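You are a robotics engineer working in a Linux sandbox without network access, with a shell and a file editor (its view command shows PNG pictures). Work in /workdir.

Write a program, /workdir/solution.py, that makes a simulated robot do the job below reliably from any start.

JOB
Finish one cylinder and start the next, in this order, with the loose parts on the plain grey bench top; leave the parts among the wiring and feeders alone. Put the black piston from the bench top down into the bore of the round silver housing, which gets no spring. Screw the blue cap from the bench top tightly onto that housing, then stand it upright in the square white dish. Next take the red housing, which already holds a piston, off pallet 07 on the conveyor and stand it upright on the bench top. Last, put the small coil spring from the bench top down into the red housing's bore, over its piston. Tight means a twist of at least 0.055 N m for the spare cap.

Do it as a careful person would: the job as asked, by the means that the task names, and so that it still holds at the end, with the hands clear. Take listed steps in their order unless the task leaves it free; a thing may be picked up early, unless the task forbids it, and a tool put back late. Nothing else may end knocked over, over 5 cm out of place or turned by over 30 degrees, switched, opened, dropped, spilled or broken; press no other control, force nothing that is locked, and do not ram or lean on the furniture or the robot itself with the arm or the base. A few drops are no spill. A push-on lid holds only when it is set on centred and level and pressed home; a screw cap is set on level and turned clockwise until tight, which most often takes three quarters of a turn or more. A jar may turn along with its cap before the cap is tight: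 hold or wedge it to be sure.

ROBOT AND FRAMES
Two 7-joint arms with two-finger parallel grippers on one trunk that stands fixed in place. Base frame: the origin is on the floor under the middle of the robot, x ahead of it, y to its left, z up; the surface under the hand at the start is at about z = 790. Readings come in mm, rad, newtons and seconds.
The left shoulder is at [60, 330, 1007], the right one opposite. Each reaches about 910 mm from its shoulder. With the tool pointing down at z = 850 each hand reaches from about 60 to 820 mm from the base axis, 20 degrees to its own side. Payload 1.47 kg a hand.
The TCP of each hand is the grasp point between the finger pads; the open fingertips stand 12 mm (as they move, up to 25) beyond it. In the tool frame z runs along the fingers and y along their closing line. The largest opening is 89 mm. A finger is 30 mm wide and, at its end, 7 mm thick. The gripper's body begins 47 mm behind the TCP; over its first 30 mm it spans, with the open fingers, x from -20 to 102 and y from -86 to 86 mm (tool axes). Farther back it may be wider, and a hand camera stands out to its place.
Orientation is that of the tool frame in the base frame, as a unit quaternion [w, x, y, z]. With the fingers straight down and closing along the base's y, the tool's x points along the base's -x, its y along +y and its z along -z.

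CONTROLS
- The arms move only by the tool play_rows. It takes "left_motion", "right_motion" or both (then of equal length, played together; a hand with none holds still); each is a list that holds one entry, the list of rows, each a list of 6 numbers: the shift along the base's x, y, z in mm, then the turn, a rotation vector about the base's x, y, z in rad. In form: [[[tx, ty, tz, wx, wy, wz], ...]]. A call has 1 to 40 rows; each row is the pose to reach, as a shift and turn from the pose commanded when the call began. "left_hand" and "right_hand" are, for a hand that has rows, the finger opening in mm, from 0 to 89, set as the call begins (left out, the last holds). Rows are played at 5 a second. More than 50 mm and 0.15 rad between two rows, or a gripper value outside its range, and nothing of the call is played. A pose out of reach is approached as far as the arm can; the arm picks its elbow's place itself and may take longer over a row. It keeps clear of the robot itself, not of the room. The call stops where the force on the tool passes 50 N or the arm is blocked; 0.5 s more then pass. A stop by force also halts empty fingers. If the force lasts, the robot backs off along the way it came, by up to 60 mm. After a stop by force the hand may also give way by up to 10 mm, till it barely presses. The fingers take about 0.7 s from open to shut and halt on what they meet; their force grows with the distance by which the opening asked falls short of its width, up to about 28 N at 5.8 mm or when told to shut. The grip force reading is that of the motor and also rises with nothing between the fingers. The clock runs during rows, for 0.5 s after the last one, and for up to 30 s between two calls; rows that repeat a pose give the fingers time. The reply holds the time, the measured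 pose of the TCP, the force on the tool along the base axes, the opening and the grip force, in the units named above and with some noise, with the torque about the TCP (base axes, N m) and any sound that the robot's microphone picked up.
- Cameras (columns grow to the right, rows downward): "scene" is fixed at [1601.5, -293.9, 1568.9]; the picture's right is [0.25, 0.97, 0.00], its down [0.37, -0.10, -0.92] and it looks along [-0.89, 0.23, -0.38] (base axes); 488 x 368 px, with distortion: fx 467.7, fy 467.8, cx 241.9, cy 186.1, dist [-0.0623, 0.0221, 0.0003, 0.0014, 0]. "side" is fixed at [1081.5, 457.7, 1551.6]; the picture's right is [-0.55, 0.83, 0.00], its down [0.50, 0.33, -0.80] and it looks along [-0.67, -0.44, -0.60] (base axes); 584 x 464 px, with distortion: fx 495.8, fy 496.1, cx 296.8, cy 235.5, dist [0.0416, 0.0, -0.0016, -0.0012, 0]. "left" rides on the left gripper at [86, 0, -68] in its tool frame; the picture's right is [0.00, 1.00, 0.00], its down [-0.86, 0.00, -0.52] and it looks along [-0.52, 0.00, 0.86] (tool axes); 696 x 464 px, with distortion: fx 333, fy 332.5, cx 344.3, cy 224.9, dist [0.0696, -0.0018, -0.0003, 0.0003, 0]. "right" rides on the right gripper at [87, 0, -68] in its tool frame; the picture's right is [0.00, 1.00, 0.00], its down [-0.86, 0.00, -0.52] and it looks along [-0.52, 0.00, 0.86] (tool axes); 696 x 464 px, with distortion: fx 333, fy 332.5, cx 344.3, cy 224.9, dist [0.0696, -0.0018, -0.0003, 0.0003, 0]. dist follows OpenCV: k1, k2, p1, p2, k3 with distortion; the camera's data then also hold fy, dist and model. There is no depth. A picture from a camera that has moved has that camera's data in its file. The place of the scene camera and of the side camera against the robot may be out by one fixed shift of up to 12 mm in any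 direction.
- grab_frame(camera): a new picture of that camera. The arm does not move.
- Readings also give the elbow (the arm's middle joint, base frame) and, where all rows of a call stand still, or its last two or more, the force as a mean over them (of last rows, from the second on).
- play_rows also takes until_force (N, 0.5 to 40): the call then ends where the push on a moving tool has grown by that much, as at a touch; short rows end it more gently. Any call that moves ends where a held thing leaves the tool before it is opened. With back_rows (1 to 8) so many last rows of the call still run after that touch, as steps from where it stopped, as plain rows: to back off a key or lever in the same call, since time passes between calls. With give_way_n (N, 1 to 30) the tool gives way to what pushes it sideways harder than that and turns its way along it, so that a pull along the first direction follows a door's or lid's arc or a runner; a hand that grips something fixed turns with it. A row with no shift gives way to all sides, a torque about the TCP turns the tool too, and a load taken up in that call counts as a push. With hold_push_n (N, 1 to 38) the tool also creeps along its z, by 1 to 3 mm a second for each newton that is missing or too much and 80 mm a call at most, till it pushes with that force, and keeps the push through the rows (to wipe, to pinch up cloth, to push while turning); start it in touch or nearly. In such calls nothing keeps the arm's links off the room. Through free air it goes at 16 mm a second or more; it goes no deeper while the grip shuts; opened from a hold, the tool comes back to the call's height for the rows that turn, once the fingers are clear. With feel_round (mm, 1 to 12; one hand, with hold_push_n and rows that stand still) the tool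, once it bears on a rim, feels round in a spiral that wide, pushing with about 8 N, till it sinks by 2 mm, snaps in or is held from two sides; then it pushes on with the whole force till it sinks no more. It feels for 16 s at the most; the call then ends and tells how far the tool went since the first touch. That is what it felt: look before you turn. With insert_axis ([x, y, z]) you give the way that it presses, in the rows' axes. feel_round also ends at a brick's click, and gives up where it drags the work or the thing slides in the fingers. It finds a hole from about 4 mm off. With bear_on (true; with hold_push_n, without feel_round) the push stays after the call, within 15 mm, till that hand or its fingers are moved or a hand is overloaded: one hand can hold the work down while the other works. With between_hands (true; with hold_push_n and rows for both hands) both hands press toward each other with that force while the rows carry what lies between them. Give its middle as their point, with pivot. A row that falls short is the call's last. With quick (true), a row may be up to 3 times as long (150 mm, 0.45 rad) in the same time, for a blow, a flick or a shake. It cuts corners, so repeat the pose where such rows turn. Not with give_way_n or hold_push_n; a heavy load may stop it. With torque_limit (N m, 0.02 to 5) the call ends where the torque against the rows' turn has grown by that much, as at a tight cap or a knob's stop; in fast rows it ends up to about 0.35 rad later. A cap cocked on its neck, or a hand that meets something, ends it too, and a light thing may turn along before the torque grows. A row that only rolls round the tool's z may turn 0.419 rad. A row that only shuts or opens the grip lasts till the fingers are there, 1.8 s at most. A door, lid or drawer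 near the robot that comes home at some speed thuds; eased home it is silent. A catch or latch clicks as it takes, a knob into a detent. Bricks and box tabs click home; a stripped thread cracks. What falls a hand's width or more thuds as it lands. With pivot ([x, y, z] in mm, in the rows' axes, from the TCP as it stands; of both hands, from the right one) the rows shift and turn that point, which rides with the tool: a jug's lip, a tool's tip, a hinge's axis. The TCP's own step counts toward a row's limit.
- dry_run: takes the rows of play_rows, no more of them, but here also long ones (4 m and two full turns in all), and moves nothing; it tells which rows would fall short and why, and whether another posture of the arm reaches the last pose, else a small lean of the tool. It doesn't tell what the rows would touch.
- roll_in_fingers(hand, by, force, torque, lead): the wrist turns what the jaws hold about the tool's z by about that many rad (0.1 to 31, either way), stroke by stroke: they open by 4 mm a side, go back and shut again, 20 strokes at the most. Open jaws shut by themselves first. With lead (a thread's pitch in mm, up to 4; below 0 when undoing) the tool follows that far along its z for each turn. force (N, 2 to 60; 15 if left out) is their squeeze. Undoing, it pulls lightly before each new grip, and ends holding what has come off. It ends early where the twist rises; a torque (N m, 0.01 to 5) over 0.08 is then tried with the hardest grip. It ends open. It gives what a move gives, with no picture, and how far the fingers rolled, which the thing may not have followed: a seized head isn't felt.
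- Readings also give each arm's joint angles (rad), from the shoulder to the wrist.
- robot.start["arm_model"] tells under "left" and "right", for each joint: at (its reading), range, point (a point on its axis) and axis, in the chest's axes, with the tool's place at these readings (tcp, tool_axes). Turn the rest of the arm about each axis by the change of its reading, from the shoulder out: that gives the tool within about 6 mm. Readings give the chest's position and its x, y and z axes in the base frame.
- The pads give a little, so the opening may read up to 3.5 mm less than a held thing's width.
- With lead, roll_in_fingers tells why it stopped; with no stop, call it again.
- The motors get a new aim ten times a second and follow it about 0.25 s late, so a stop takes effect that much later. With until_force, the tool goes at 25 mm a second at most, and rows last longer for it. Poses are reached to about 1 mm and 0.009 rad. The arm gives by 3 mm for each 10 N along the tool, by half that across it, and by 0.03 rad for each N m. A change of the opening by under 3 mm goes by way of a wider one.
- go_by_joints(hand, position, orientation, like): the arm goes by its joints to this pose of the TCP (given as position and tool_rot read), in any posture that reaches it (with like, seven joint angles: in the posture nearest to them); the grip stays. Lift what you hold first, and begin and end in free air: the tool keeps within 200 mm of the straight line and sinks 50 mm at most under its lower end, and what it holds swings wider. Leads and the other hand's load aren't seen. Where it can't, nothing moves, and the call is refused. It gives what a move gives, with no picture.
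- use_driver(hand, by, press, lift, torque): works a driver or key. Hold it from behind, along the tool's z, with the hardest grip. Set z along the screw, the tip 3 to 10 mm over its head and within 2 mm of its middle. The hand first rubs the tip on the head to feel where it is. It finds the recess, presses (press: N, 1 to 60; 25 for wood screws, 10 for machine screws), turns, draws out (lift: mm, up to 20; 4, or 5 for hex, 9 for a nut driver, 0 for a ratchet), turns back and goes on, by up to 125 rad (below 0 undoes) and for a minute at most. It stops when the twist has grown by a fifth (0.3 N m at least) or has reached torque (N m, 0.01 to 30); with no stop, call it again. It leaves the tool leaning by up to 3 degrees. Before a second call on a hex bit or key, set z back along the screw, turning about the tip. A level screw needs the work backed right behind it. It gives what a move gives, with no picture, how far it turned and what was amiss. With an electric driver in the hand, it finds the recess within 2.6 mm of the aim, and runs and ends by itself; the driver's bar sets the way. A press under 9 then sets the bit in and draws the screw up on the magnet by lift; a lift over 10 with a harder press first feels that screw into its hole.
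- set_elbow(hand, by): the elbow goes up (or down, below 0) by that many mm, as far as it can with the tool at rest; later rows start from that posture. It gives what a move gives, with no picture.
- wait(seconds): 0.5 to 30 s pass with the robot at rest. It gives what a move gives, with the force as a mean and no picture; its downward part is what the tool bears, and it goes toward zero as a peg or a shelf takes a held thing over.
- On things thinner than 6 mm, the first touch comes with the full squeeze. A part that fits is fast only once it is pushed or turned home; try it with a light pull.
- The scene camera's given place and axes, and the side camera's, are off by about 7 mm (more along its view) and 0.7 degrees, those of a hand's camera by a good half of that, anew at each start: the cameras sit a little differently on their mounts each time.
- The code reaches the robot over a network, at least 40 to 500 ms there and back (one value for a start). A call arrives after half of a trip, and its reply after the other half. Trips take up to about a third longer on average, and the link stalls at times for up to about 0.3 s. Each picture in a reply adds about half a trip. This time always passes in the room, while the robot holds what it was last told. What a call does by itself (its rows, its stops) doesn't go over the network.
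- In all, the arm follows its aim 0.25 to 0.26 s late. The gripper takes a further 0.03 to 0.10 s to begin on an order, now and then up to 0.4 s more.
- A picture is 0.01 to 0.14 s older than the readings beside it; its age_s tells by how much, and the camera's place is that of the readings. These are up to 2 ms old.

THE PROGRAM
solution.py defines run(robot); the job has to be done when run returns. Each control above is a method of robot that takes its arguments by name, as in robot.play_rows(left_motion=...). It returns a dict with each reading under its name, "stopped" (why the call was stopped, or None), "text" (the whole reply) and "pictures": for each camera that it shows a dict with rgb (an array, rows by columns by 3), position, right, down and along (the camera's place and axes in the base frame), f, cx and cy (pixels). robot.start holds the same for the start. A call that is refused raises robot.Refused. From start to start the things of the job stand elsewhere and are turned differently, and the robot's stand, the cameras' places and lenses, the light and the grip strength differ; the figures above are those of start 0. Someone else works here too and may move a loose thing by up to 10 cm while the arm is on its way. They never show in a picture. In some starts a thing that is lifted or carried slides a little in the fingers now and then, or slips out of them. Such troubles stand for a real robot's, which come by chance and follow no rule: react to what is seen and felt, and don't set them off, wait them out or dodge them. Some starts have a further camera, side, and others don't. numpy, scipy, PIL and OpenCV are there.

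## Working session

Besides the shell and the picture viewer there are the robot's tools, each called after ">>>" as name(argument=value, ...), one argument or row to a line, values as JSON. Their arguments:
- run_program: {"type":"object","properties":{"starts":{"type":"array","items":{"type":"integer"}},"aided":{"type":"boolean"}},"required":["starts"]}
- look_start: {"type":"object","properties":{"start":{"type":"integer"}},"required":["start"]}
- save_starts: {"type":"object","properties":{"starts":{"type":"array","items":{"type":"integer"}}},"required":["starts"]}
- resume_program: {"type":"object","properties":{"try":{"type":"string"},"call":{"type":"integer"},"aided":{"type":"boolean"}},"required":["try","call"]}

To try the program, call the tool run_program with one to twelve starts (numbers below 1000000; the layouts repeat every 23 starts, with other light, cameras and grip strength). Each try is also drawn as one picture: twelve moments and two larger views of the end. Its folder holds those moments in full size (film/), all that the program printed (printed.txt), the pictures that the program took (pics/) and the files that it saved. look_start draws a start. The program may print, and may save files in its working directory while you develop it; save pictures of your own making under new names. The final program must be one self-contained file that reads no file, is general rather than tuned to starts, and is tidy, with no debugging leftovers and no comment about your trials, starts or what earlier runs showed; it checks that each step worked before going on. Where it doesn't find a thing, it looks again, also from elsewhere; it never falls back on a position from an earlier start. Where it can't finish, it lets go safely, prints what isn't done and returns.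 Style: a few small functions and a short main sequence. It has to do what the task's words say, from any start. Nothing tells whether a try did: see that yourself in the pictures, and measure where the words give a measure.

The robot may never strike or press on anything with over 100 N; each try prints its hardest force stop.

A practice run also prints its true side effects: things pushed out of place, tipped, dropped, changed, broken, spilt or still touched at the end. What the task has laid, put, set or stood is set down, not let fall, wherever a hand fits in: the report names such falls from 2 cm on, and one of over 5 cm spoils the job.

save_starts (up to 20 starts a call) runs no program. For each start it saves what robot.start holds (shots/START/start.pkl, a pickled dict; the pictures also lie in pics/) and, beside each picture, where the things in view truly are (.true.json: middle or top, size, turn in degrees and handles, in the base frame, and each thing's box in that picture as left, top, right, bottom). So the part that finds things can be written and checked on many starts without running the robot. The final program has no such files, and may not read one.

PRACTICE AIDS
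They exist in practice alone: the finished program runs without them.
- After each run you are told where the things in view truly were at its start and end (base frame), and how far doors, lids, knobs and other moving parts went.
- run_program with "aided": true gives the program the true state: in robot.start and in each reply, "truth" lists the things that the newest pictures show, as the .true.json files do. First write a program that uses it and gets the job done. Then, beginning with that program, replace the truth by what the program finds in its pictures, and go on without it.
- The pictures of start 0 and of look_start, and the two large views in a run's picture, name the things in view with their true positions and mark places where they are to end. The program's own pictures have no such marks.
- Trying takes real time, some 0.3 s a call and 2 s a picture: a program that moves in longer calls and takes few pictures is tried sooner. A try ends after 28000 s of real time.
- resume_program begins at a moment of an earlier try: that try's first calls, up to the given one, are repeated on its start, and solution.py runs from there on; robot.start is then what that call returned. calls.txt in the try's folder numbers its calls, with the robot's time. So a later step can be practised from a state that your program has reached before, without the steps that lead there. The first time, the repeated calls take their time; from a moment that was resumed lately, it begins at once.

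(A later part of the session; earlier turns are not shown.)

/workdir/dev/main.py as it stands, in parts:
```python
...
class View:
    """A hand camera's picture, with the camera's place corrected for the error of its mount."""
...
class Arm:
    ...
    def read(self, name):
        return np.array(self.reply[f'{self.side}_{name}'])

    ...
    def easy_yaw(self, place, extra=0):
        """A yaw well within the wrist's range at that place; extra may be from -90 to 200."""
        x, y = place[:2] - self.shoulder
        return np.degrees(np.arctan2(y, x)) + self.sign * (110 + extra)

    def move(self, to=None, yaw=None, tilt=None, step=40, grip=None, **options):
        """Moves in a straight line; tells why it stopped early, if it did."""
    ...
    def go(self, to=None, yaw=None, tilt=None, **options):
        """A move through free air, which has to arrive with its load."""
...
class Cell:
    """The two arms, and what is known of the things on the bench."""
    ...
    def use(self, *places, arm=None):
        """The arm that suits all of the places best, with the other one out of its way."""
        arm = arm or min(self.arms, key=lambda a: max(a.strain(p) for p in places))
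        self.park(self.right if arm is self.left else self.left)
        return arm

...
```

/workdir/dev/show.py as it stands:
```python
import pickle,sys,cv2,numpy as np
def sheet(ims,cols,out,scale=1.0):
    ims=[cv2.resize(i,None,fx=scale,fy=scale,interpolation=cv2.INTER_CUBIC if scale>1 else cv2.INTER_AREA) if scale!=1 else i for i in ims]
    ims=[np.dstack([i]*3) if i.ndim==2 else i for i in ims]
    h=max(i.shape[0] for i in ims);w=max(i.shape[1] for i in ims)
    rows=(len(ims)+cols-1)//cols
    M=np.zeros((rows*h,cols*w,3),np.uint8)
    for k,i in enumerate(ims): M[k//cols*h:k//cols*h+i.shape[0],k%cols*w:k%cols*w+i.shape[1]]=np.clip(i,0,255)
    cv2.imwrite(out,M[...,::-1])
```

```bash
cd /workdir; cut -c1-210 runs/019_start3/trace.txt | grep -v PIC | head -330
```

```text
1 2.1 l [ 280.2  402.  1146. ] F [0.4 0.4 1.3] Tz -0.02 g 88.9 q7 -2.501 {'left_hand': 89.0}  
2 4.0 r [ 267.3 -230.6  979.8] F [-0.5  0.3  0. ] Tz 0.02 g 88.9 q7 -2.19 {'right_hand': 89.0}  
4 6.0 r [ 398.4 -229.2  980.4] F [1.2 1.3 0.4] Tz 0.0 g 88.9 q7 -2.389 {'right_hand': 89.0}  
6 8.0 r [ 528.3 -228.8  980.6] F [-0.2  0.1 -0.4] Tz 0.0 g 88.9 q7 -2.782 {'right_hand': 89.0}  
8 10.7 r [ 278.1 -400.6 1151. ] F [0.4 1.3 0.5] Tz -0.08 g 88.9 q7 -2.459 {'right_hand': 89.0}  
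9 13.1 l [269.8 110.  980.8] F [ 0.  -0.5  0.7] Tz 0.01 g 88.9 q7 -2.098 {'left_hand': 89.0}  
11 15.0 l [399.9 110.2 980.9] F [ 0.1  0.9 -0.6] Tz -0.03 g 88.9 q7 -2.337 {'left_hand': 89.0}  
13 16.9 l [528.1 109.5 982.1] F [-0.5  0.6 -0.8] Tz -0.02 g 88.9 q7 -2.573 {'left_hand': 89.0}  
15 24.1 l [467.6  31.9 873.6] F [ 0.  -0.5 -1. ] Tz 0.01 g 88.9 q7 -1.41   
   match cap 0.82 [453.56 -22.92 790.  ] err [ 3.56 -2.92]
   match cap 0.71 [453.61 -22.93 790.  ] err [ 3.61 -2.93]
17 27.6 l [404.5 -66.  940.1] F [-0.5  0.9  0.1] Tz -0.04 g 88.9 q7 -2.681   
19 29.2 l [494.2 -36.8 876.1] F [-0.5  0.6 -0.9] Tz 0.02 g 88.9 q7 -2.882   
21 32.6 l [416.6  -8.  875. ] F [-0.4 -0.4 -0.1] Tz -0.01 g 88.9 q7 -1.258   
23 34.4 l [426.7  42.5 900.1] F [ 0.4  0.9 -0.3] Tz 0.01 g 88.9 q7 -1.845   
25 37.7 l [435.4  24.5 874.7] F [ 0.2 -0.5 -0.2] Tz -0.02 g 88.9 q7 0.056   
27 39.4 l [483.9 -43.6 889.1] F [-0.3 -0.5  0.4] Tz 0.01 g 88.9 q7 0.017   
>>> cal [ 4.3  -0.33  5.36] [ 0.37 -0.13  0.24] [449.91 -20.62 789.24] 0.1399516065777032
29 44.5 l [ 281.4  399.3 1149. ] F [ 0.4 -0.2  0.2] Tz -0.01 g 88.9 q7 -2.213 {'left_hand': 89.0}  
30 47.8 r [464.  -70.  873.9] F [-1.   0.1  0.7] Tz -0.01 g 88.9 q7 -1.367   
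   match cap 0.99 [448.41 -18.13 789.24] err [-1.59  1.87]
   match cap 0.98 [448.4  -18.1  789.24] err [-1.6  1.9]
32 51.3 r [440. -84. 940.] F [-0.2  0.9  0.3] Tz 0.02 g 88.9 q7 -2.894   
34 53.5 r [485.4  -7.7 875.8] F [-0.2 -0.4 -0.4] Tz 0.0 g 88.9 q7 -2.88   
36 57.7 r [487.4  -5.9 873.5] F [ 0.1 -0.2  0.1] Tz 0.01 g 88.9 q7 -1.377   
38 59.5 r [513.3 -51.3 898. ] F [-0.6  0.  -0.4] Tz -0.04 g 88.9 q7 -1.894   
40 62.9 r [399.8 -10.3 874.5] F [ 0.2  0.  -0.1] Tz 0.01 g 88.9 q7 0.211   
42 64.4 r [481.8   1.9 890.2] F [-0.3  0.8  1.6] Tz 0.01 g 88.9 q7 -0.005   
>>> cal [0.47 2.94 1.31] [ 0.41  0.07 -0.06] [449.67 -19.9  788.94] 0.1361531137842494
44 74.9 r [619.5 -75.5 874.1] F [-0.3  0.   0.3] Tz 0.01 g 88.9 q7 -1.396   
   match housing 0.74 [610.49 -21.38 788.94] err [-0.51  0.62]
   match housing 0.77 [610.52 -21.34 788.94] err [-0.48  0.66]
46 81.3 r [ 280.  -402.  1148.8] F [ 1.8 -1.1 -0.1] Tz 0.0 g 88.9 q7 -2.609 {'right_hand': 89.0}  
47 84.1 l [437.  203.6 873.2] F [0.3 0.5 0.1] Tz 0.03 g 88.9 q7 -1.183   
   match piston 0.08 [421.87 170.55 788.94] err [-28.13 -37.45]
   match piston 0.06 [421.79 169.7  788.94] err [-28.21 -38.3 ]
49 87.1 l [ 281.2  400.9 1150.6] F [-0.9  0.1 -0.4] Tz -0.01 g 88.9 q7 -2.203 {'left_hand': 89.0}  
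50 89.4 r [ 271.3 -187.6  928.9] F [ 0.  -0.1 -0.2] Tz 0.0 g 88.9 q7 -2.276 {'right_hand': 89.0}  
52 90.6 r [ 349.1 -189.3  928.6] F [-0.1  1.  -0.3] Tz -0.02 g 88.9 q7 -2.4 {'right_hand': 89.0}  
54 92.8 r [ 427.1 -186.7  932.3] F [0.  0.5 0.2] Tz 0.02 g 88.9 q7 -2.525 {'right_hand': 89.0}  
56 94.0 r [ 505.4 -186.7  929.7] F [-0.1 -0.1  0.4] Tz 0.0 g 88.9 q7 -2.672 {'right_hand': 89.0}  
58 95.3 r [ 580.3 -187.8  928.2] F [-0.1  0.  -0.3] Tz -0.02 g 88.9 q7 -2.791 {'right_hand': 89.0}  
60 99.1 r [ 279.1 -399.  1148.7] F [-0.3 -0.2  0.2] Tz 0.02 g 88.9 q7 -2.677 {'right_hand': 89.0}  
61 101.6 l [268.8 150.  930.1] F [-1.5 -0.2  1. ] Tz -0.03 g 88.9 q7 -1.848 {'left_hand': 89.0}  
63 103.0 l [346.8 149.3 929.6] F [-0.4  0.6 -0.2] Tz -0.04 g 88.9 q7 -2.007 {'left_hand': 89.0}  
65 104.5 l [423.  148.7 929.7] F [ 0.8 -0.8  0.1] Tz -0.02 g 88.9 q7 -2.211 {'left_hand': 89.0}  
67 106.6 l [500.9 152.5 927.7] F [ 0.3  1.  -0.3] Tz 0.02 g 88.9 q7 -2.759 {'left_hand': 89.0}  
69 108.0 l [580.8 152.7 925.4] F [-1.3  0.   0.6] Tz 0.04 g 88.9 q7 -2.965 {'left_hand': 89.0}  
71 114.5 l [448.7 267.6 873.9] F [0.1 0.5 0.3] Tz 0.03 g 88.9 q7 -1.876   
   match piston 0.95 [451.3  212.25 788.94] err [-0.7  -0.75]
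   match piston 0.95 [451.34 212.3  788.94] err [-0.66 -0.7 ]
73 115.6 l [448.  267.3 874.3] F [ 0.3 -0.2  0.3] Tz 0.02 g 88.9 q7 -1.876   
   match piston 0.95 [451.35 212.15 788.94] err [-0.65 -0.85]
   match piston 0.95 [451.4  212.19 788.94] err [-0.6  -0.81]
75 117.3 l [451.6 212.1 872.3] F [0.  0.1 0. ] Tz -0.03 g 24.9 q7 -1.316 {'left_hand': 24.7}  
76 118.2 l [450.8 211.7 846.6] F [0.2 0.1 0. ] Tz -0.03 g 24.9 q7 -1.346   
77 119.0 l [450.7 211.5 846.8] F [ 0.  -0.2  0.1] Tz 0.02 g 24.9 q7 -1.346   
78 119.9 l [451.7 211.6 848.2] F [ 0.8  0.6 -0.2] Tz -0.01 g 24.9 q7 -1.344   
79 120.7 l [451.5 212.9 848.2] F [-0.2  0.2  0.3] Tz 0.0 g 24.9 q7 -1.347   
80 121.6 l [451.5 212.8 848.2] F [0.3 0.7 0.5] Tz 0.0 g 24.9 q7 -1.346   
81 124.8 l [451.2 213.  830.9] F [-0.4 -0.3  0. ] Tz -0.01 g 24.9 q7 -1.361 {'until_force': 5}  
82 125.7 l [451.1 213.  830.9] F [ 0.  -0.5  0. ] Tz 0.0 g 24.9 q7 -1.361   
83 126.5 l [451.1 213.  830.9] F [-1.2  0.6  0.5] Tz 0.0 g 24.9 q7 -1.361   
84 127.3 l [451.5 212.1 830.9] F [ 0.   0.  -0.4] Tz 0.04 g 24.9 q7 -1.36   
85 128.4 l [451.5 212.1 830.9] F [ 1.4  0.8 -0.6] Tz -0.01 g 7.9 q7 -1.36 {'left_hand': 0.0}  
86 129.6 l [449.7 213.  872.7] F [-0.4 -0.4  0.2] Tz -0.04 g 7.9 q7 -1.328   
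87 131.8 l [623.2  27.4 873.7] F [ 1.3 -0.1 -0.3] Tz -0.01 g 7.9 q7 -1.703   
   match housing 0.78 [610.86 -22.69 788.94] err [-0.14 -0.69]
   match housing 0.78 [610.9  -22.67 788.94] err [-0.1  -0.67]
89 133.2 l [611.7 -24.6 872.4] F [ 0.1 -0.3 -0.3] Tz 0.01 g 7.9 q7 -1.588   
90 134.0 l [612.2 -24.6 859.7] F [-0.3  0.   0.3] Tz 0.0 g 7.9 q7 -1.595   
91 134.9 l [612.1 -24.2 859.5] F [ 0.6 -0.2  0.6] Tz 0.04 g 7.9 q7 -1.595   
92 135.7 l [611.9 -22.7 860.6] F [0.4 0.4 0.4] Tz 0.01 g 7.9 q7 -1.599   
93 136.7 l [610.4 -22.9 862. ] F [-1.2  0.3 -0.4] Tz 0.0 g 7.9 q7 -1.609   
94 137.5 l [610.6 -22.6 861.3] F [0.1 0.  0.3] Tz -0.01 g 7.9 q7 -1.607   
95 140.8 l [609.8 -20.3 844.1] F [-0.5  0.  -0.1] Tz -0.04 g 7.9 q7 -1.62 {'until_force': 3} stopped in row 13 (left hand): the force on the tool changed by as much as was asked; the commanded pose now lies on 
>>> piston True [ -1.12   2.39 -11.8 ]
96 142.1 l [609.3 -21.9 844.4] F [ 0.3  0.1 -0.4] Tz 0.03 g 19.3 q7 -1.609 {'left_hand': 19.9}  
97 143.2 l [609.  -20.1 873.3] F [ 0.6 -0.3 -0.6] Tz 0.05 g 19.3 q7 -1.595   
98 144.2 l [623.3  28.6 874.6] F [0.1 0.2 0.8] Tz -0.01 g 19.3 q7 -1.695   
   match housing 0.80 [610.03 -21.26 788.94] err [ 0.03 -0.26]
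   match housing 0.78 [610.06 -21.24 788.94] err [ 0.06 -0.24]
100 148.9 l [ 279.8  398.6 1150.2] F [-0.5  0.2  0.3] Tz -0.02 g 88.8 q7 -2.405 {'left_hand': 89.0}  
101 153.1 r [615.7 -76.4 873.2] F [-0.2 -0.4  0.4] Tz 0.0 g 88.9 q7 -1.347   
   match housing 0.77 [609.92 -20.32 788.94] err [-0.08  0.68]
   match housing 0.77 [609.94 -20.31 788.94] err [-0.06  0.69]
103 155.7 r [466.2 -72.5 874.8] F [ 0.   0.3 -0.1] Tz 0.01 g 88.9 q7 -1.33   
   match cap 0.97 [449.77 -19.6  788.94] err [-0.23  0.4 ]
   match cap 0.97 [449.77 -19.59 788.94] err [-0.23  0.41]
105 159.0 r [449.6 -18.8 873.9] F [0.2 0.4 0.6] Tz 0.01 g 56.0 q7 -2.505 {'right_hand': 56.0}  
106 160.6 r [449.3 -19.1 848.1] F [ 0.5  0.2 -0.6] Tz 0.0 g 56.0 q7 -2.513   
107 162.2 r [449.6 -19.  846.9] F [ 0.4  0.5 -0.3] Tz 0.0 g 56.0 q7 -2.512   
108 163.0 r [449.6 -19.  847. ] F [0.5 0.3 0.5] Tz 0.01 g 56.0 q7 -2.512   
109 163.9 r [449.5 -19.  847. ] F [ 0.1 -0.6  0. ] Tz 0.02 g 56.0 q7 -2.512   
110 164.7 r [448.7 -20.2 847.4] F [1.1 0.1 0.5] Tz -0.02 g 56.0 q7 -2.513   
111 169.5 r [448.1 -20.4 815.7] F [ 0.  -0.4  0.3] Tz 0.01 g 56.0 q7 -2.506 {'until_force': 5}  
112 170.4 r [448.3 -20.3 816.2] F [-0.5 -0.1 -0.2] Tz 0.0 g 56.0 q7 -2.506   
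113 171.2 r [448.3 -20.3 816.1] F [-1.2 -0.7  0.4] Tz 0.0 g 56.0 q7 -2.506   
114 172.1 r [449.3 -20.1 817.2] F [-0.4  0.3  0.4] Tz 0.05 g 56.0 q7 -2.508   
115 172.9 r [450.  -18.9 816.9] F [ 1.1 -0.5 -0.1] Tz 0.02 g 56.0 q7 -2.506   
116 173.8 r [449.9 -19.1 817. ] F [ 0.6  0.1 -0.3] Tz 0.05 g 56.0 q7 -2.506   
117 175.0 r [450. -19. 817.] F [0.1 0.4 1.3] Tz -0.01 g 40.0 q7 -2.506 {'right_hand': 0.0}  
118 176.3 r [450.2 -19.2 860.3] F [-0.5  0.1  0.3] Tz -0.01 g 40.0 q7 -2.513   
119 179.3 r [619.2 -75.5 862.3] F [ 0.5 -1.4  0.2] Tz -0.01 g 40.0 q7 -1.379   
   match housing 0.79 [609.88 -20.31 788.94] err [-0.12  0.69]
   match housing 0.77 [609.9  -20.32 788.94] err [-0.1   0.68]
121 180.6 r [612.  -19.8 860.2] F [0.2 0.5 0.1] Tz -0.02 g 40.0 q7 -1.286   
122 181.6 r [610.1 -19.6 847.9] F [-0.1 -0.6  0. ] Tz 0.0 g 40.0 q7 -1.286   
123 182.4 r [610.4 -19.7 848.2] F [-0.7 -0.2  0.1] Tz 0.0 g 40.0 q7 -1.286   
124 183.3 r [610.5 -19.7 847.3] F [-0.3 -0.6  0.1] Tz -0.02 g 40.0 q7 -1.286   
125 184.1 r [610.3 -20.8 847.9] F [ 0.6 -0.1  0.6] Tz 0.0 g 40.0 q7 -1.288   
126 186.2 r [611.6 -21.7 842. ] F [-0.8  0.5  0.5] Tz 0.02 g 40.0 q7 -1.29 {'until_force': 3} stopped in row 7 (right hand): the force on the tool changed by as much as was asked; the commanded pose now lies on
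>>> cap True [ 1.29 -1.24  4.  ] [-0.8  0.5  0.5]
127 187.0 r [610.7 -20.3 847.8] F [0.4 0.8 0. ] Tz -0.02 g 40.0 q7 -1.288   
128 187.9 r [610.7 -20.2 848.1] F [-0.1 -1.6 -0.8] Tz -0.04 g 40.0 q7 -1.288   
129 188.7 r [610.  -20.3 847.9] F [-0.1 -0.2  0.9] Tz 0.01 g 40.0 q7 -1.286   
130 191.3 r [609.4 -21.9 838.7] F [-0.1 -0.3  0.6] Tz -0.03 g 40.0 q7 -1.29 {'until_force': 3} stopped in row 9 (right hand): the force on the tool changed by as much as was asked; the commanded pose now lies o
>>> cap True [-1.1  -1.49  0.7 ] [-0.1 -0.3  0.6]
131 194.6 r [610.8 -21.1 838.4] F [ 1.3 -0.2  5.7] Tz 0.05 g 40.0 q7 0.175 {'hold_push_n': 6}  
>>> turned [ 1.35 -0.14  0.4 ] [ 1.3 -0.2  5.7] [-0.01 -0.02  0.05]
132 196.4 r [608.1 -21.7 833.1] F [ 0.8  0.2 -0.3] Tz -0.03 g 51.9 q7 0.175 {'right_hand': 52.0}  
133 197.4 r [609.1 -21.8 870. ] F [-0.4  0.8 -0.8] Tz -0.01 g 51.9 q7 0.19   
134 200.4 r [617.2 -74.6 868.7] F [0.4 0.2 0. ] Tz 0.03 g 51.9 q7 -1.361   
   match cylinder 0.97 [610.8  -21.18 788.94] err [-0.2  -0.18]
   match cylinder 0.95 [610.8  -21.2  788.94] err [-0.2 -0.2]
136 202.6 r [609.2 -22.9 868.5] F [ 0.3 -0.5  0.3] Tz -0.01 g 19.6 q7 -1.991 {'right_hand': 20.0}  
137 204.2 r [608.6 -21.9 846.2] F [ 0.2 -0.1 -0.6] Tz -0.03 g 19.6 q7 -1.986   
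138 205.8 r [608.6 -21.9 846.3] F [-0.3  0.3 -0.1] Tz 0.02 g 19.6 q7 -1.986   
139 206.7 r [610.  -20.9 849.7] F [-0.4 -0.6 -0.4] Tz -0.03 g 19.6 q7 -1.986   
140 207.5 r [610.6 -21.4 851.6] F [-0.6  0.  -0.7] Tz -0.01 g 19.6 q7 -1.988   
141 209.6 r [611.  -21.  844.8] F [-0.1  0.5  1.2] Tz 0.01 g 19.6 q7 -1.986 {'until_force': 3} stopped in row 7 (right hand): the force on the tool changed by as much as was asked; the commanded pose now lies o
>>> top [0.2  0.2  1.68] [-0.1  0.5  1.2]
142 210.4 r [611.6 -20.6 844.6] F [-1.7 -0.4  7.7] Tz 0.01 g 19.9 q7 -1.993 {'hold_push_n': 30}  
143 211.3 r [612.2 -20.3 844.4] F [-3.5 -1.8 17.1] Tz 0.01 g 20.5 q7 -1.991 {'hold_push_n': 30}  
144 212.1 r [613.7 -19.6 844.2] F [-4.8 -3.2 21.6] Tz -0.02 g 20.5 q7 -1.991 {'hold_push_n': 30}  
145 213.7 r [616.7 -18.8 844.1] F [-2.1 -2.3 28.2] Tz 0.12 g 20.8 q7 -1.508 {'hold_push_n': 30}  
>>> twist [5.9  2.4  0.98] [-2.1 -2.3 28.2] [-0.17  0.33  0.12]
146 215.4 r [619.4 -19.5 843.9] F [ 2.1 -0.8 28.4] Tz 0.1 g 21.9 q7 -1.025 {'hold_push_n': 30}  
>>> twist [8.6  1.7  0.78] [ 2.1 -0.8 28.4] [-0.23  0.05  0.1 ]
147 217.1 r [621.  -18.5 843.9] F [ 3.3  0.2 30. ] Tz 0.13 g 20.5 q7 -0.545 {'hold_push_n': 30}  
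>>> twist [10.2   2.7   0.78] [ 3.3  0.2 30. ] [-0.29 -0.12  0.13]
148 219.0 r [616.9 -18.9 844.7] F [-0.4 -0.7  0.8] Tz 0.02 g 19.7 q7 -0.541  stopped in row 6 (right hand): the held thing left the tool; the commanded pose is now the measured one stopped in row 6 (right hand)
149 220.0 r [616.9 -19.7 873. ] F [-0.1  0.7 -0.4] Tz -0.02 g 19.7 q7 -0.527   
150 227.1 r [ 455.8 -370.4  912.8] F [ 0.   0.  -0.7] Tz 0.0 g 19.7 q7 -1.211   
   match dish 0.69 [ 464.54 -343.08  788.94] err [-0.46 -0.08]
152 230.5 r [618.5 -74.3 870.4] F [0.4 0.7 0.3] Tz 0.0 g 19.7 q7 -1.379   
   match cylinder 0.96 [617.06 -19.85 788.94] err [0.06 0.15]
   match cylinder 0.95 [617.09 -19.85 788.94] err [0.09 0.15]
154 233.1 r [615.9 -20.3 871.9] F [ 0.  -0.2  0.4] Tz -0.01 g 55.4 q7 -1.773 {'right_hand': 56.0}  
155 234.0 r [617.5 -20.8 845.8] F [-0.2  0.4  0. ] Tz 0.02 g 55.4 q7 -1.791   
156 234.9 r [617.6 -20.6 846.4] F [ 0.   0.3 -0.4] Tz -0.02 g 55.4 q7 -1.791   
157 235.7 r [616.5 -19.6 847.4] F [ 0.7  0.3 -0.2] Tz -0.03 g 55.4 q7 -1.787   
158 236.6 r [617.7 -20.5 847.3] F [-0.9  0.5  0.2] Tz 0.0 g 55.4 q7 -1.791   
159 237.4 r [617.4 -19.4 847.5] F [-0.1 -0.2  1. ] Tz -0.02 g 55.4 q7 -1.787   
160 240.8 r [617.9 -18.7 825.9] F [-0.5 -0.3  0.4] Tz 0.01 g 55.4 q7 -1.787 {'until_force': 5}  
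161 241.7 r [617.8 -18.7 826.1] F [ 0.2 -0.4  0.5] Tz 0.0 g 55.4 q7 -1.787   
162 242.5 r [617.8 -18.7 826. ] F [ 0.4 -0.4 -0.4] Tz -0.01 g 55.4 q7 -1.787   
163 243.4 r [616.9 -20.  825.9] F [-0.1  0.2  1. ] Tz 0.01 g 55.4 q7 -1.789   
164 244.9 r [617.1 -19.7 827.1] F [-0.7 -0.5  2. ] Tz -0.02 g 39.7 q7 -1.787 {'right_hand': 0.0}  
165 246.4 r [617.1 -19.9 872.6] F [-0.8  0.5  0. ] Tz -0.04 g 39.7 q7 -1.78   
166 249.0 r [ 456.7 -372.3  912.5] F [ 0.4  0.  -0.8] Tz 0.02 g 39.7 q7 -1.232   
   match dish 0.72 [ 464.63 -342.92  788.94] err [-0.37  0.08]
168 250.7 r [ 466.7 -345.2  876.5] F [ 0.2 -0.4 -1.1] Tz 0.01 g 39.7 q7 -1.199   
169 251.9 r [ 464.6 -344.   851.1] F [ 0.   0.5 -0.8] Tz 0.01 g 39.7 q7 -1.215   
170 255.9 r [ 464.4 -343.5  830.1] F [ 0.3  0.8 -1. ] Tz 0.0 g 39.7 q7 -1.236 {'until_force': 3} stopped in row 17 (right hand): the force on the tool changed by as much as was asked; the commanded pose now lie
171 257.3 r [ 464.4 -344.   830.2] F [-0.1 -1.   0.2] Tz 0.02 g 51.9 q7 -1.225 {'right_hand': 51.7}  
172 258.5 r [ 464.6 -343.8  873.9] F [ 0.1  0.4 -0.1] Tz 0.01 g 51.9 q7 -1.187   
173 261.8 r [ 279.2 -399.5 1148. ] F [0.4 0.2 0.6] Tz 0.0 g 89.3 q7 -2.602 {'right_hand': 89.0}  
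174 263.8 l [ 420.9  195.6 1150.3] F [-0.5  0.6  0.3] Tz -0.01 g 88.8 q7 -2.271 {'left_hand': 89.0}  
175 265.1 l [ 476.6  299.  1148.1] F [-0.1  1.1 -0.3] Tz 0.03 g 88.8 q7 -2.37   
>>> red [830.91 370.76 941.32]
177 270.8 l [ 479.   298.9 1151.2] F [ 0.5  0.  -0.4] Tz 0.0 g 88.8 q7 0.206   
178 273.7 l [ 767.5  371.1 1048.9] F [ 0.   0.4 -0.3] Tz -0.01 g 88.8 q7 -0.257   
>>> red [792.21 362.77 961.03] 0.5264953553785319
180 275.8 l [ 738.9  363.4 1043.3] F [-0.4  0.4  0.7] Tz -0.01 g 88.8 q7 -0.26   
>>> red [792.   362.86 961.11] 0.5250423797371924
182 277.4 l [ 780.5  361.4 1044. ] F [-0.1  0.5  0.5] Tz 0.02 g 56.0 q7 -0.25 {'left_hand': 56.0}  
183 278.4 l [ 783.1  362.1 1019.8] F [ 0.1 -0.2 -0.6] Tz 0.0 g 56.0 q7 -0.262   
184 279.3 l [ 783.1  361.9 1019.9] F [-0.5  0.4 -1.4] Tz 0.0 g 56.0 q7 -0.264   
185 280.1 l [ 781.9  361.9 1016.8] F [-0.3  0.9  0.6] Tz -0.03 g 56.0 q7 -0.265   
186 281.0 l [ 782.9  363.1 1017.2] F [ 0.6 -0.2  1. ] Tz 0.0 g 56.0 q7 -0.267   
187 281.8 l [ 781.6  363.6 1017.2] F [ 0.5 -0.7 -0.3] Tz 0.02 g 56.0 q7 -0.269   
188 285.6 l [780.7 362.3 996.3] F [-0.3  0.   0. ] Tz -0.02 g 56.0 q7 -0.276 {'until_force': 5}  
189 286.4 l [780.7 362.5 996.8] F [-0.3  0.  -0.1] Tz 0.02 g 56.0 q7 -0.276   
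190 287.3 l [780.7 362.5 996.7] F [-0.9  0.4 -0.6] Tz 0.02 g 56.0 q7 -0.276   
191 288.1 l [781.8 363.4 994.3] F [-0.2  0.   0.1] Tz 0.0 g 56.0 q7 -0.279   
192 289.3 l [781.8 363.4 994.5] F [1.1 0.8 0.2] Tz 0.01 g 39.6 q7 -0.279 {'left_hand': 0.0}  
193 290.7 l [ 781.6  364.3 1037.7] F [ 1.5 -0.5 -1.7] Tz -0.02 g 39.6 q7 -0.255   
194 293.6 l [ 453.4   78.3 1043. ] F [-0.3  0.2  0.5] Tz -0.06 g 39.6 q7 0.853   
195 295.6 l [394.5  39.4 960.7] F [ 0.1  0.2 -0.9] Tz 0.0 g 39.6 q7 0.0   
197 298.0 l [446.1 -18.  866.3] F [ 0.3 -0.1 -0.3] Tz -0.02 g 39.6 q7 -0.347   
198 299.3 l [446.6 -17.  842.1] F [ 0.  -0.3  0.5] Tz 0.02 g 39.6 q7 -0.461   
199 302.4 l [448.2 -17.6 828.6] F [-0.3  0.5  0. ] Tz -0.05 g 39.6 q7 -0.527 {'until_force': 3} stopped in row 12 (left hand): the force on the tool changed by as much as was asked; the commanded pose now lies 
200 303.8 l [448.6 -17.5 827.8] F [-0.7 -0.7  0.3] Tz 0.0 g 51.5 q7 -0.532 {'left_hand': 51.6}  
201 305.7 l [448.2 -18.1 873.3] F [ 0.3  0.1 -0.6] Tz -0.02 g 51.5 q7 -0.323   
202 309.6 l [ 279.9  401.6 1150.6] F [-0.2 -0.6 -0.7] Tz -0.05 g 88.9 q7 -2.274 {'left_hand': 89.0}  
203 312.6 r [474.7 -78.6 873.7] F [0.8 0.2 0.6] Tz 0.06 g 89.3 q7 -1.339   
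   match red housing 0.82 [454.92 -24.61 788.94] err [-0.08  0.39]
   match red housing 0.84 [454.89 -24.55 788.94] err [-0.11  0.45]
205 320.4 r [ 278.4 -398.7 1148.6] F [-0.5  0.2  0.1] Tz 0.01 g 89.3 q7 -2.611 {'right_hand': 89.0}  
206 324.5 l [370.4 -14.9 873.2] F [ 0.5 -0.8  0.2] Tz -0.03 g 88.9 q7 -1.384   
   match spring 0.70 [336.8  -57.48 788.94] err [-0.2  -0.48]
   match spring 0.84 [336.65 -57.45 788.94] err [-0.35 -0.45]
208 325.7 l [369.5 -16.  873.1] F [0.2 0.6 0. ] Tz -0.03 g 88.9 q7 -1.381   
   match spring 0.68 [336.49 -57.75 788.94] err [-0.51 -0.75]
   match spring 0.81 [336.64 -57.56 788.94] err [-0.36 -0.56]
210 327.5 l [336.8 -57.8 872.8] F [-0.4  0.9 -0.3] Tz -0.02 g 29.6 q7 -1.278 {'left_hand': 30.0}  
211 328.5 l [336.8 -57.  847.1] F [-0.2 -0.3 -1. ] Tz 0.01 g 29.6 q7 -1.311   
212 329.4 l [336.8 -57.1 847.3] F [ 0.1  0.  -0.2] Tz 0.02 g 29.6 q7 -1.309   
213 330.2 l [337.  -58.4 847.5] F [ 0.1 -0.4 -0.9] Tz 0.0 g 29.6 q7 -1.309   
214 331.1 l [336.8 -57.3 848.4] F [0.6 0.4 0.1] Tz 0.01 g 29.6 q7 -1.309   
215 335.1 l [335.  -56.6 824.4] F [ 0.1 -0.1  0.2] Tz -0.02 g 29.6 q7 -1.326 {'until_force': 5}  
216 335.9 l [335.2 -56.6 824.6] F [-0.4  0.   0.8] Tz 0.0 g 29.6 q7 -1.326   
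217 336.8 l [335.2 -56.6 824.5] F [ 0.6 -0.1 -0.9] Tz -0.01 g 29.6 q7 -1.326   
218 337.6 l [337.4 -57.5 823.2] F [-0.1  0.6  0.2] Tz 0.01 g 29.6 q7 -1.332   
219 338.4 l [337.3 -57.3 824.4] F [-0.6  0.4  0. ] Tz 0.0 g 29.6 q7 -1.332   
220 339.2 l [337.3 -57.2 824.2] F [0.3 0.3 0.1] Tz 0.03 g 29.6 q7 -1.332   
221 340.3 l [337.4 -58.3 824.4] F [ 0.  -0.9  0.8] Tz -0.01 g 14.4 q7 -1.33 {'left_hand': 0.0}  
222 341.7 l [336.8 -57.3 867.3] F [0.  0.2 0. ] Tz -0.01 g 14.4 q7 -1.288   
223 343.4 l [473.9  27.8 868.1] F [ 0.4 -0.5 -0.5] Tz 0.01 g 14.4 q7 -1.463   
   match red housing 0.80 [455.13 -24.86 788.94] err [0.13 0.14]
   match red housing 0.82 [455.11 -24.9  788.94] err [0.11 0.1 ]
   match rod 0.90 [454.64 -25.07 788.94] err 
>>> rod 0.8989608287811279 [-0.47 -0.17  0.  ]
225 344.7 l [455.2 -25.4 866.9] F [-0.5 -0.5  0.4] Tz 0.01 g 14.4 q7 -1.363   
226 345.6 l [454.9 -25.2 854.2] F [-0.4  0.2 -0.8] Tz 0.01 g 14.4 q7 -1.372   
227 346.4 l [454.7 -25.  854. ] F [-0.7 -0.3 -0.1] Tz 0.0 g 14.4 q7 -1.372   
228 347.2 l [454.7 -26.  855.1] F [0.  0.1 0. ] Tz -0.04 g 14.4 q7 -1.37   
229 348.1 l [456.3 -25.5 855.3] F [-1.5  0.7  1.1] Tz -0.01 g 14.4 q7 -1.372   
230 348.9 l [457.3 -25.6 856.6] F [ 0.3 -0.2 -0.5] Tz 0.02 g 14.4 q7 -1.374   
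231 350.9 l [456.1 -25.8 851.1] F [ 0.  -0.8  0.4] Tz -0.03 g 14.4 q7 -1.374 {'until_force': 2.5} stopped in row 7 (left hand): the force on the tool changed by as much as was asked; the commanded pose now lies
>>> spring True [ 0.47 -0.21  1.7 ]
232 351.9 l [456.1 -25.8 851. ] F [ 0.6  0.4 -0.3] Tz -0.01 g 26.3 q7 -1.374 {'left_hand': 26.4}  
233 352.9 l [456.8 -26.1 873. ] F [-1.1  0.3  0.2] Tz -0.02 g 26.3 q7 -1.358   
234 354.8 l [475.9  25.2 873.3] F [-0.3  0.   1. ] Tz -0.03 g 26.3 q7 -1.445   
   match red housing 0.69 [455.17 -24.89 788.94] err [0.17 0.11]
   match red housing 0.70 [455.07 -24.98 788.94] err [0.07 0.02]
236 358.3 l [ 279.4  399.3 1149.5] F [-0.3  0.   0. ] Tz 0.01 g 88.8 q7 -2.332 {'left_hand': 89.0}  
```

```bash
cd /workdir; cat > solution.py <<'E'
import sys,pickle; sys.path.insert(0,'/workdir/dev')
import numpy as np
import main
np.set_printoptions(precision=1,suppress=True,linewidth=200)
def run(robot):
    c=main.Cell(robot);rng=np.random.default_rng(0);out=[]
    A=c.use(arm=c.left)
    for i in range(6):
        p=np.array([rng.uniform(300,620),rng.uniform(-80,200),850])
        for dz,gain in [(3,0),(3,.7),(1.5,.7),(1.5,.35)]:
            A.go(p+[20,50,25],A.easy_yaw(p));A.go(p+[0,0,25])
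            off=np.zeros(3);E=[]
            for k in range(1,9):
                t=p+[0,0,20-dz*k]
                A.move(t+off,step=1.6,until_force=3)
                e=A.read('position')-t;E.append(e);off[:2]-=gain*e[:2]
            out.append((p,dz,gain,np.array(E)))
    pickle.dump(out,open('servo.pkl','wb'))
E
```

```text
(no output)
```

>>> run_program(
  starts=[3],
)

```text
start 3: the program ran to its end; ended at 268 s after 241 calls; force stops 0; side effects: none; picture: runs/020_start3/film.png
truly, at the start (base frame, mm): large piston middle [429.0, 152.0, 802.0], turned 16.0 degrees; housing silver top [611.0, -22.0, 793.0], turned 31.0 degrees; large-bore housing middle [611.0, -22.0, 802.0], turned -47.0 degrees; weighing dish top [465.0, -343.0, 793.0], turned -77.0 degrees; large-bore housing middle [792.0, 363.0, 973.0], turned -100.0 degrees; assembly bench top top [480.0, -400.0, 790.0], turned -90.0 degrees; coil spring middle [337.0, -57.0, 798.0], turned -123.0 degrees; housing red top [792.0, 363.0, 964.0], turned -90.0 degrees; small piston middle [510.0, -241.0, 802.0], turned -90.0 degrees; spare cap middle [450.0, -20.0, 794.0], turned -90.0 degrees; weighing dish middle [465.0, -343.0, 795.0], turned -77.0 degrees
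truly, at the end (base frame, mm): large piston middle [429.0, 152.0, 802.0], turned 16.0 degrees; housing silver top [611.0, -22.0, 793.0], turned 31.0 degrees; large-bore housing middle [611.0, -22.0, 802.0], turned -47.0 degrees; weighing dish top [465.0, -343.0, 793.0], turned -77.0 degrees; large-bore housing middle [792.0, 363.0, 973.0], turned -100.0 degrees; assembly bench top top [480.0, -400.0, 790.0], turned -90.0 degrees; coil spring middle [337.0, -57.0, 798.0], turned -123.0 degrees; housing red top [792.0, 363.0, 964.0], turned -90.0 degrees; spare cap middle [450.0, -20.0, 794.0], turned -90.0 degrees; small piston middle [510.0, -241.0, 802.0], turned -90.0 degrees; stray cap middle [826.0, -69.0, 794.0], turned -90.0 degrees; weighing dish middle [465.0, -343.0, 795.0], turned -77.0 degrees; spring slide middle [963.0, -214.0, 820.0], slid to 0.0 (shut 0.0, open 80.0)
truly, parts that move: spring slide slides from 0 (shut) to 80 (open) mm: 0 at the start, 0 to 0 on the way, 0 at the end
```

```bash
cd /workdir; python3 - <<'E'
import pickle,glob,numpy as np
np.set_printoptions(precision=1,suppress=True,linewidth=220)
o=pickle.load(open(sorted(glob.glob('runs/*/servo.pkl'))[-1],'rb'))
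for key in [(3,0),(3,.7),(1.5,.7),(1.5,.35)]:
    print(key)
    for p,dz,g,E in o:
        if (dz,g)!=key: continue
        u=(p[:2]-[60,330]);d=np.linalg.norm(u);u/=d;w=np.array([-u[1],u[0]])
        print('  %d r'%d,E[:,:2]@u,'t',E[:,:2]@w,'z',E[:,2])
    print('  rms',np.sqrt(np.mean([(E[:,:2]**2).sum(1) for p,dz,g,E in o if (dz,g)==key],0)).round(2).tolist())
E
```

```text
(3, 0)
  555 r [-0.8 -0.2 -0.3  0.7 -0.   0.5  0.3 -0.5] t [-0.7 -0.6 -0.4 -1.4 -0.3  0.2  0.3  0.9] z [ 0.6  0.5  1.2 -0.8  0.3  0.7 -0.4 -0.1]
  477 r [ 0.1 -0.6  0.1 -0.1  0.2  0.1  0.3  1.3] t [0.4 0.7 0.4 0.3 0.3 0.4 0.3 0.3] z [-0.1 -0.4  0.3  0.2 -0.1 -0.3 -0.6  0.2]
  523 r [-0.3 -0.2  0.2  1.1  0.7  0.9  0.5  0.5] t [0.5 0.3 0.4 0.7 1.2 1.1 1.  0.7] z [ 0.4  0.4 -0.3 -0.2 -0.9 -0.3 -0.2  0.5]
  480 r [-0.4 -0.3 -0.3  0.2  0.2 -0.3  0.6  0.5] t [0.5 0.8 0.5 1.1 1.2 0.6 1.4 0.1] z [-0.4 -0.9 -1.2 -0.1 -0.1 -0.5 -0.4  0.2]
  439 r [ 1.3  1.2 -0.2  0.2 -0.2  0.6  0.3  0.3] t [ 0.4  0.3  1.   0.1  0.1 -0.9 -0.7 -0.5] z [-0.7 -1.4 -0.4 -1.  -0.6 -0.8 -0.2 -0.5]
  646 r [-0.2 -0.4 -0.4 -0.2 -1.1 -0.7 -0.1  0.4] t [-0.  -0.1  1.1  1.1  1.5  0.5  0.7  1.4] z [ 0.8  0.4  0.7 -0.1 -0.1 -0.8 -1.1 -0.6]
  rms [0.8, 0.8, 0.76, 1.07, 1.1, 0.88, 0.92, 1.03]
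(3, 0.7)
  555 r [ 0.5 -0.2  0.  -0.5 -0.4  0.6  0.4 -0.4] t [ 0.5 -0.7 -0.4  0.2  0.   0.5 -1.   0.2] z [-0.2  0.5 -1.1 -0.1 -0.9 -0.4 -0.2 -0.6]
  477 r [ 0.   0.7 -0.3 -0.3 -0.1  0.1 -0.4 -0.2] t [-0.   0.1  0.4  0.   0.   0.1  0.3 -0.2] z [-0.4  0.  -0.1  0.7  0.1  0.5 -0.6  0.4]
  523 r [-0.5  0.2 -0.2 -0.8  0.9 -0.2  0.2 -0.3] t [ 0.6 -0.2  0.9 -0.6  0.2  0.5  0.5 -0.8] z [-0.8  0.3 -0.1 -0.3  0.2  0.  -0.6  0.3]
  480 r [-0.2  0.5 -0.8  0.4  0.5 -0.  -0.4  1.2] t [ 1.4  0.5 -0.4  0.6 -0.4  0.5 -0.3 -0. ] z [-1.7 -1.4 -1.1 -0.8 -1.7 -2.  -1.  -1. ]
  439 r [ 1.1  0.9 -0.8 -0.7  0.5 -0.3 -0.4 -0.4] t [ 0.3  0.2  0.3 -0.8 -0.3 -0.8  0.6  0.4] z [-0.9 -1.2 -0.7 -0.9 -0.3  0.2 -0.7 -1. ]
  646 r [-0.1 -0.9  1.2  0.4  0.5 -0.3  0.3 -1. ] t [ 0.8  1.4 -0.  -0.6 -0.4  0.2 -1.5  0.1] z [-0.8 -1.5 -0.3  0.2 -0.6 -0.3  0.1  0.1]
  rms [0.9, 0.93, 0.85, 0.76, 0.59, 0.57, 0.89, 0.8]
(1.5, 0.7)
  555 r [-0.2  0.4 -0.   0.6  0.  -0.4  0.5 -0.3] t [ 0.4  1.3 -1.2 -1.1  0.6 -0.2  0.6 -0.4] z [ 0.5 -0.2 -0.9 -0.5 -0.6 -0.6  0.1 -0.3]
  477 r [ 0.1 -0.5  0.5  0.3 -0.2 -0.1 -0.6 -0.5] t [ 0.7 -0.3 -0.3 -0.5 -0.4 -0.3  0.8  1.1] z [-0.3 -0.1  0.1  0.6 -0.2  1.5  0.3  0.8]
  523 r [-0.5  0.   0.2 -0.5  0.4  1.1 -0.2 -0.8] t [-0.3  1.2  0.2 -0.5  0.   0.3 -0.   0.9] z [-0.3 -0.4 -0.2 -0.3  0.2  0.3 -0.1 -1. ]
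  480 r [-0.7 -0.3  0.9 -0.3 -0.3 -0.2  0.   0.1] t [ 0.7 -0.4  0.7 -0.1  0.  -0.1  0.2  1.6] z [-0.4 -0.8 -0.7 -0.6  0.  -1.1 -0.4 -1. ]
  439 r [-0.3 -0.6  0.3  1.1  1.  -0.1 -0.6 -0.3] t [ 1.8  0.2 -0.7 -0.  -0.2 -0.6  0.7  0.4] z [ 0.6 -0.6  0.  -0.4  0.1  0.2 -0.4 -1.1]
  646 r [-0.5 -0.4  0.3 -0.6  0.2  1.  -0.7  0.9] t [ 1.8  0.4  0.7 -0.2 -0.5  0.9 -0.1  0.3] z [ 1.   0.6 -0.1 -0.8 -0.4 -0.2 -0.2 -0.6]
  rms [1.22, 0.85, 0.83, 0.83, 0.58, 0.79, 0.72, 1.08]
(1.5, 0.35)
  555 r [ 0.8  0.6 -0.1 -1.7 -0.2 -0.1 -0.2 -0.2] t [-0.6 -0.2  0.4  0.3  0.8  0.4  0.4  0.2] z [ 0.6  1.   0.4 -0.4 -0.7 -0.7 -0.3  0. ]
  477 r [ 1.   0.4 -0.1 -0.3  0.4 -0.1 -0.9 -0. ] t [ 0.3 -0.6 -0.1 -0.1  0.9 -0.3  0.4  0.1] z [-0.6  0.  -0.8 -0.3  0.   0.5 -0.4  0.2]
  523 r [ 0.5  0.2  0.3  0.7 -0.2 -0.1 -0.6  0.5] t [ 0.3  1.3  1.3  0.2 -0.2 -0.1  0.8 -1.1] z [-1.4  0.3 -0.5 -1.  -0.4 -1.3 -0.4 -0.4]
  480 r [-0.9 -1.6 -0.   0.7 -0.1 -0.6 -0.6  0.7] t [ 0.5 -0.   0.7 -0.3  0.6  0.1 -0.1  0.9] z [-0.3 -0.9 -0.2  0.1 -1.1 -0.5 -0.4 -0.3]
  439 r [ 0.1 -0.2 -0.3  0.4  0.   0.5 -1.   0.5] t [ 1.6  1.3 -0.2  0.5 -1.2  0.9  1.2  0.7] z [-1.6 -1.1 -1.5 -1.3 -0.5 -0.7 -0.2 -0.4]
  646 r [-0.2  0.3  0.3 -1.  -0.8  0.1 -0.1  0.6] t [ 1.1  0.7  0.4  0.2  0.4 -0.3 -0.3  0.5] z [-0.1 -0.7 -0.6  0.   0.4 -0.3  0.4  0.6]
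  rms [1.12, 1.11, 0.68, 0.97, 0.85, 0.54, 0.93, 0.86]
```

```bash
cd /workdir; cat > dev/pk.py <<'E'
import pickle,cv2,sys,glob,numpy as np
sys.path.insert(0,'/workdir/dev')
import main
from show import sheet
np.set_printoptions(precision=2,suppress=True,linewidth=200)
def load(run):
    d=pickle.load(open(glob.glob(f'/workdir/runs/{run}*/pics.pkl')[0],'rb'))
    for p in d['pics']:
        p['pic']['rgb']=cv2.imdecode(p['pic']['rgb'],1)
    return d
def view(d,n):
    p=[p for p in d['pics'] if p['n']==n][0]
    return main.View(p['pic'],d['mounts'][p['hand']])
if __name__=='__main__':
    d=load(sys.argv[1]);sheet([view(d,int(n)).picture['rgb'] for n in sys.argv[2:]],2,'/workdir/v/a.png')
E
python3 dev/pk.py 019 88 120 167 196 224 235 176 209
```

```text
(no output)
```

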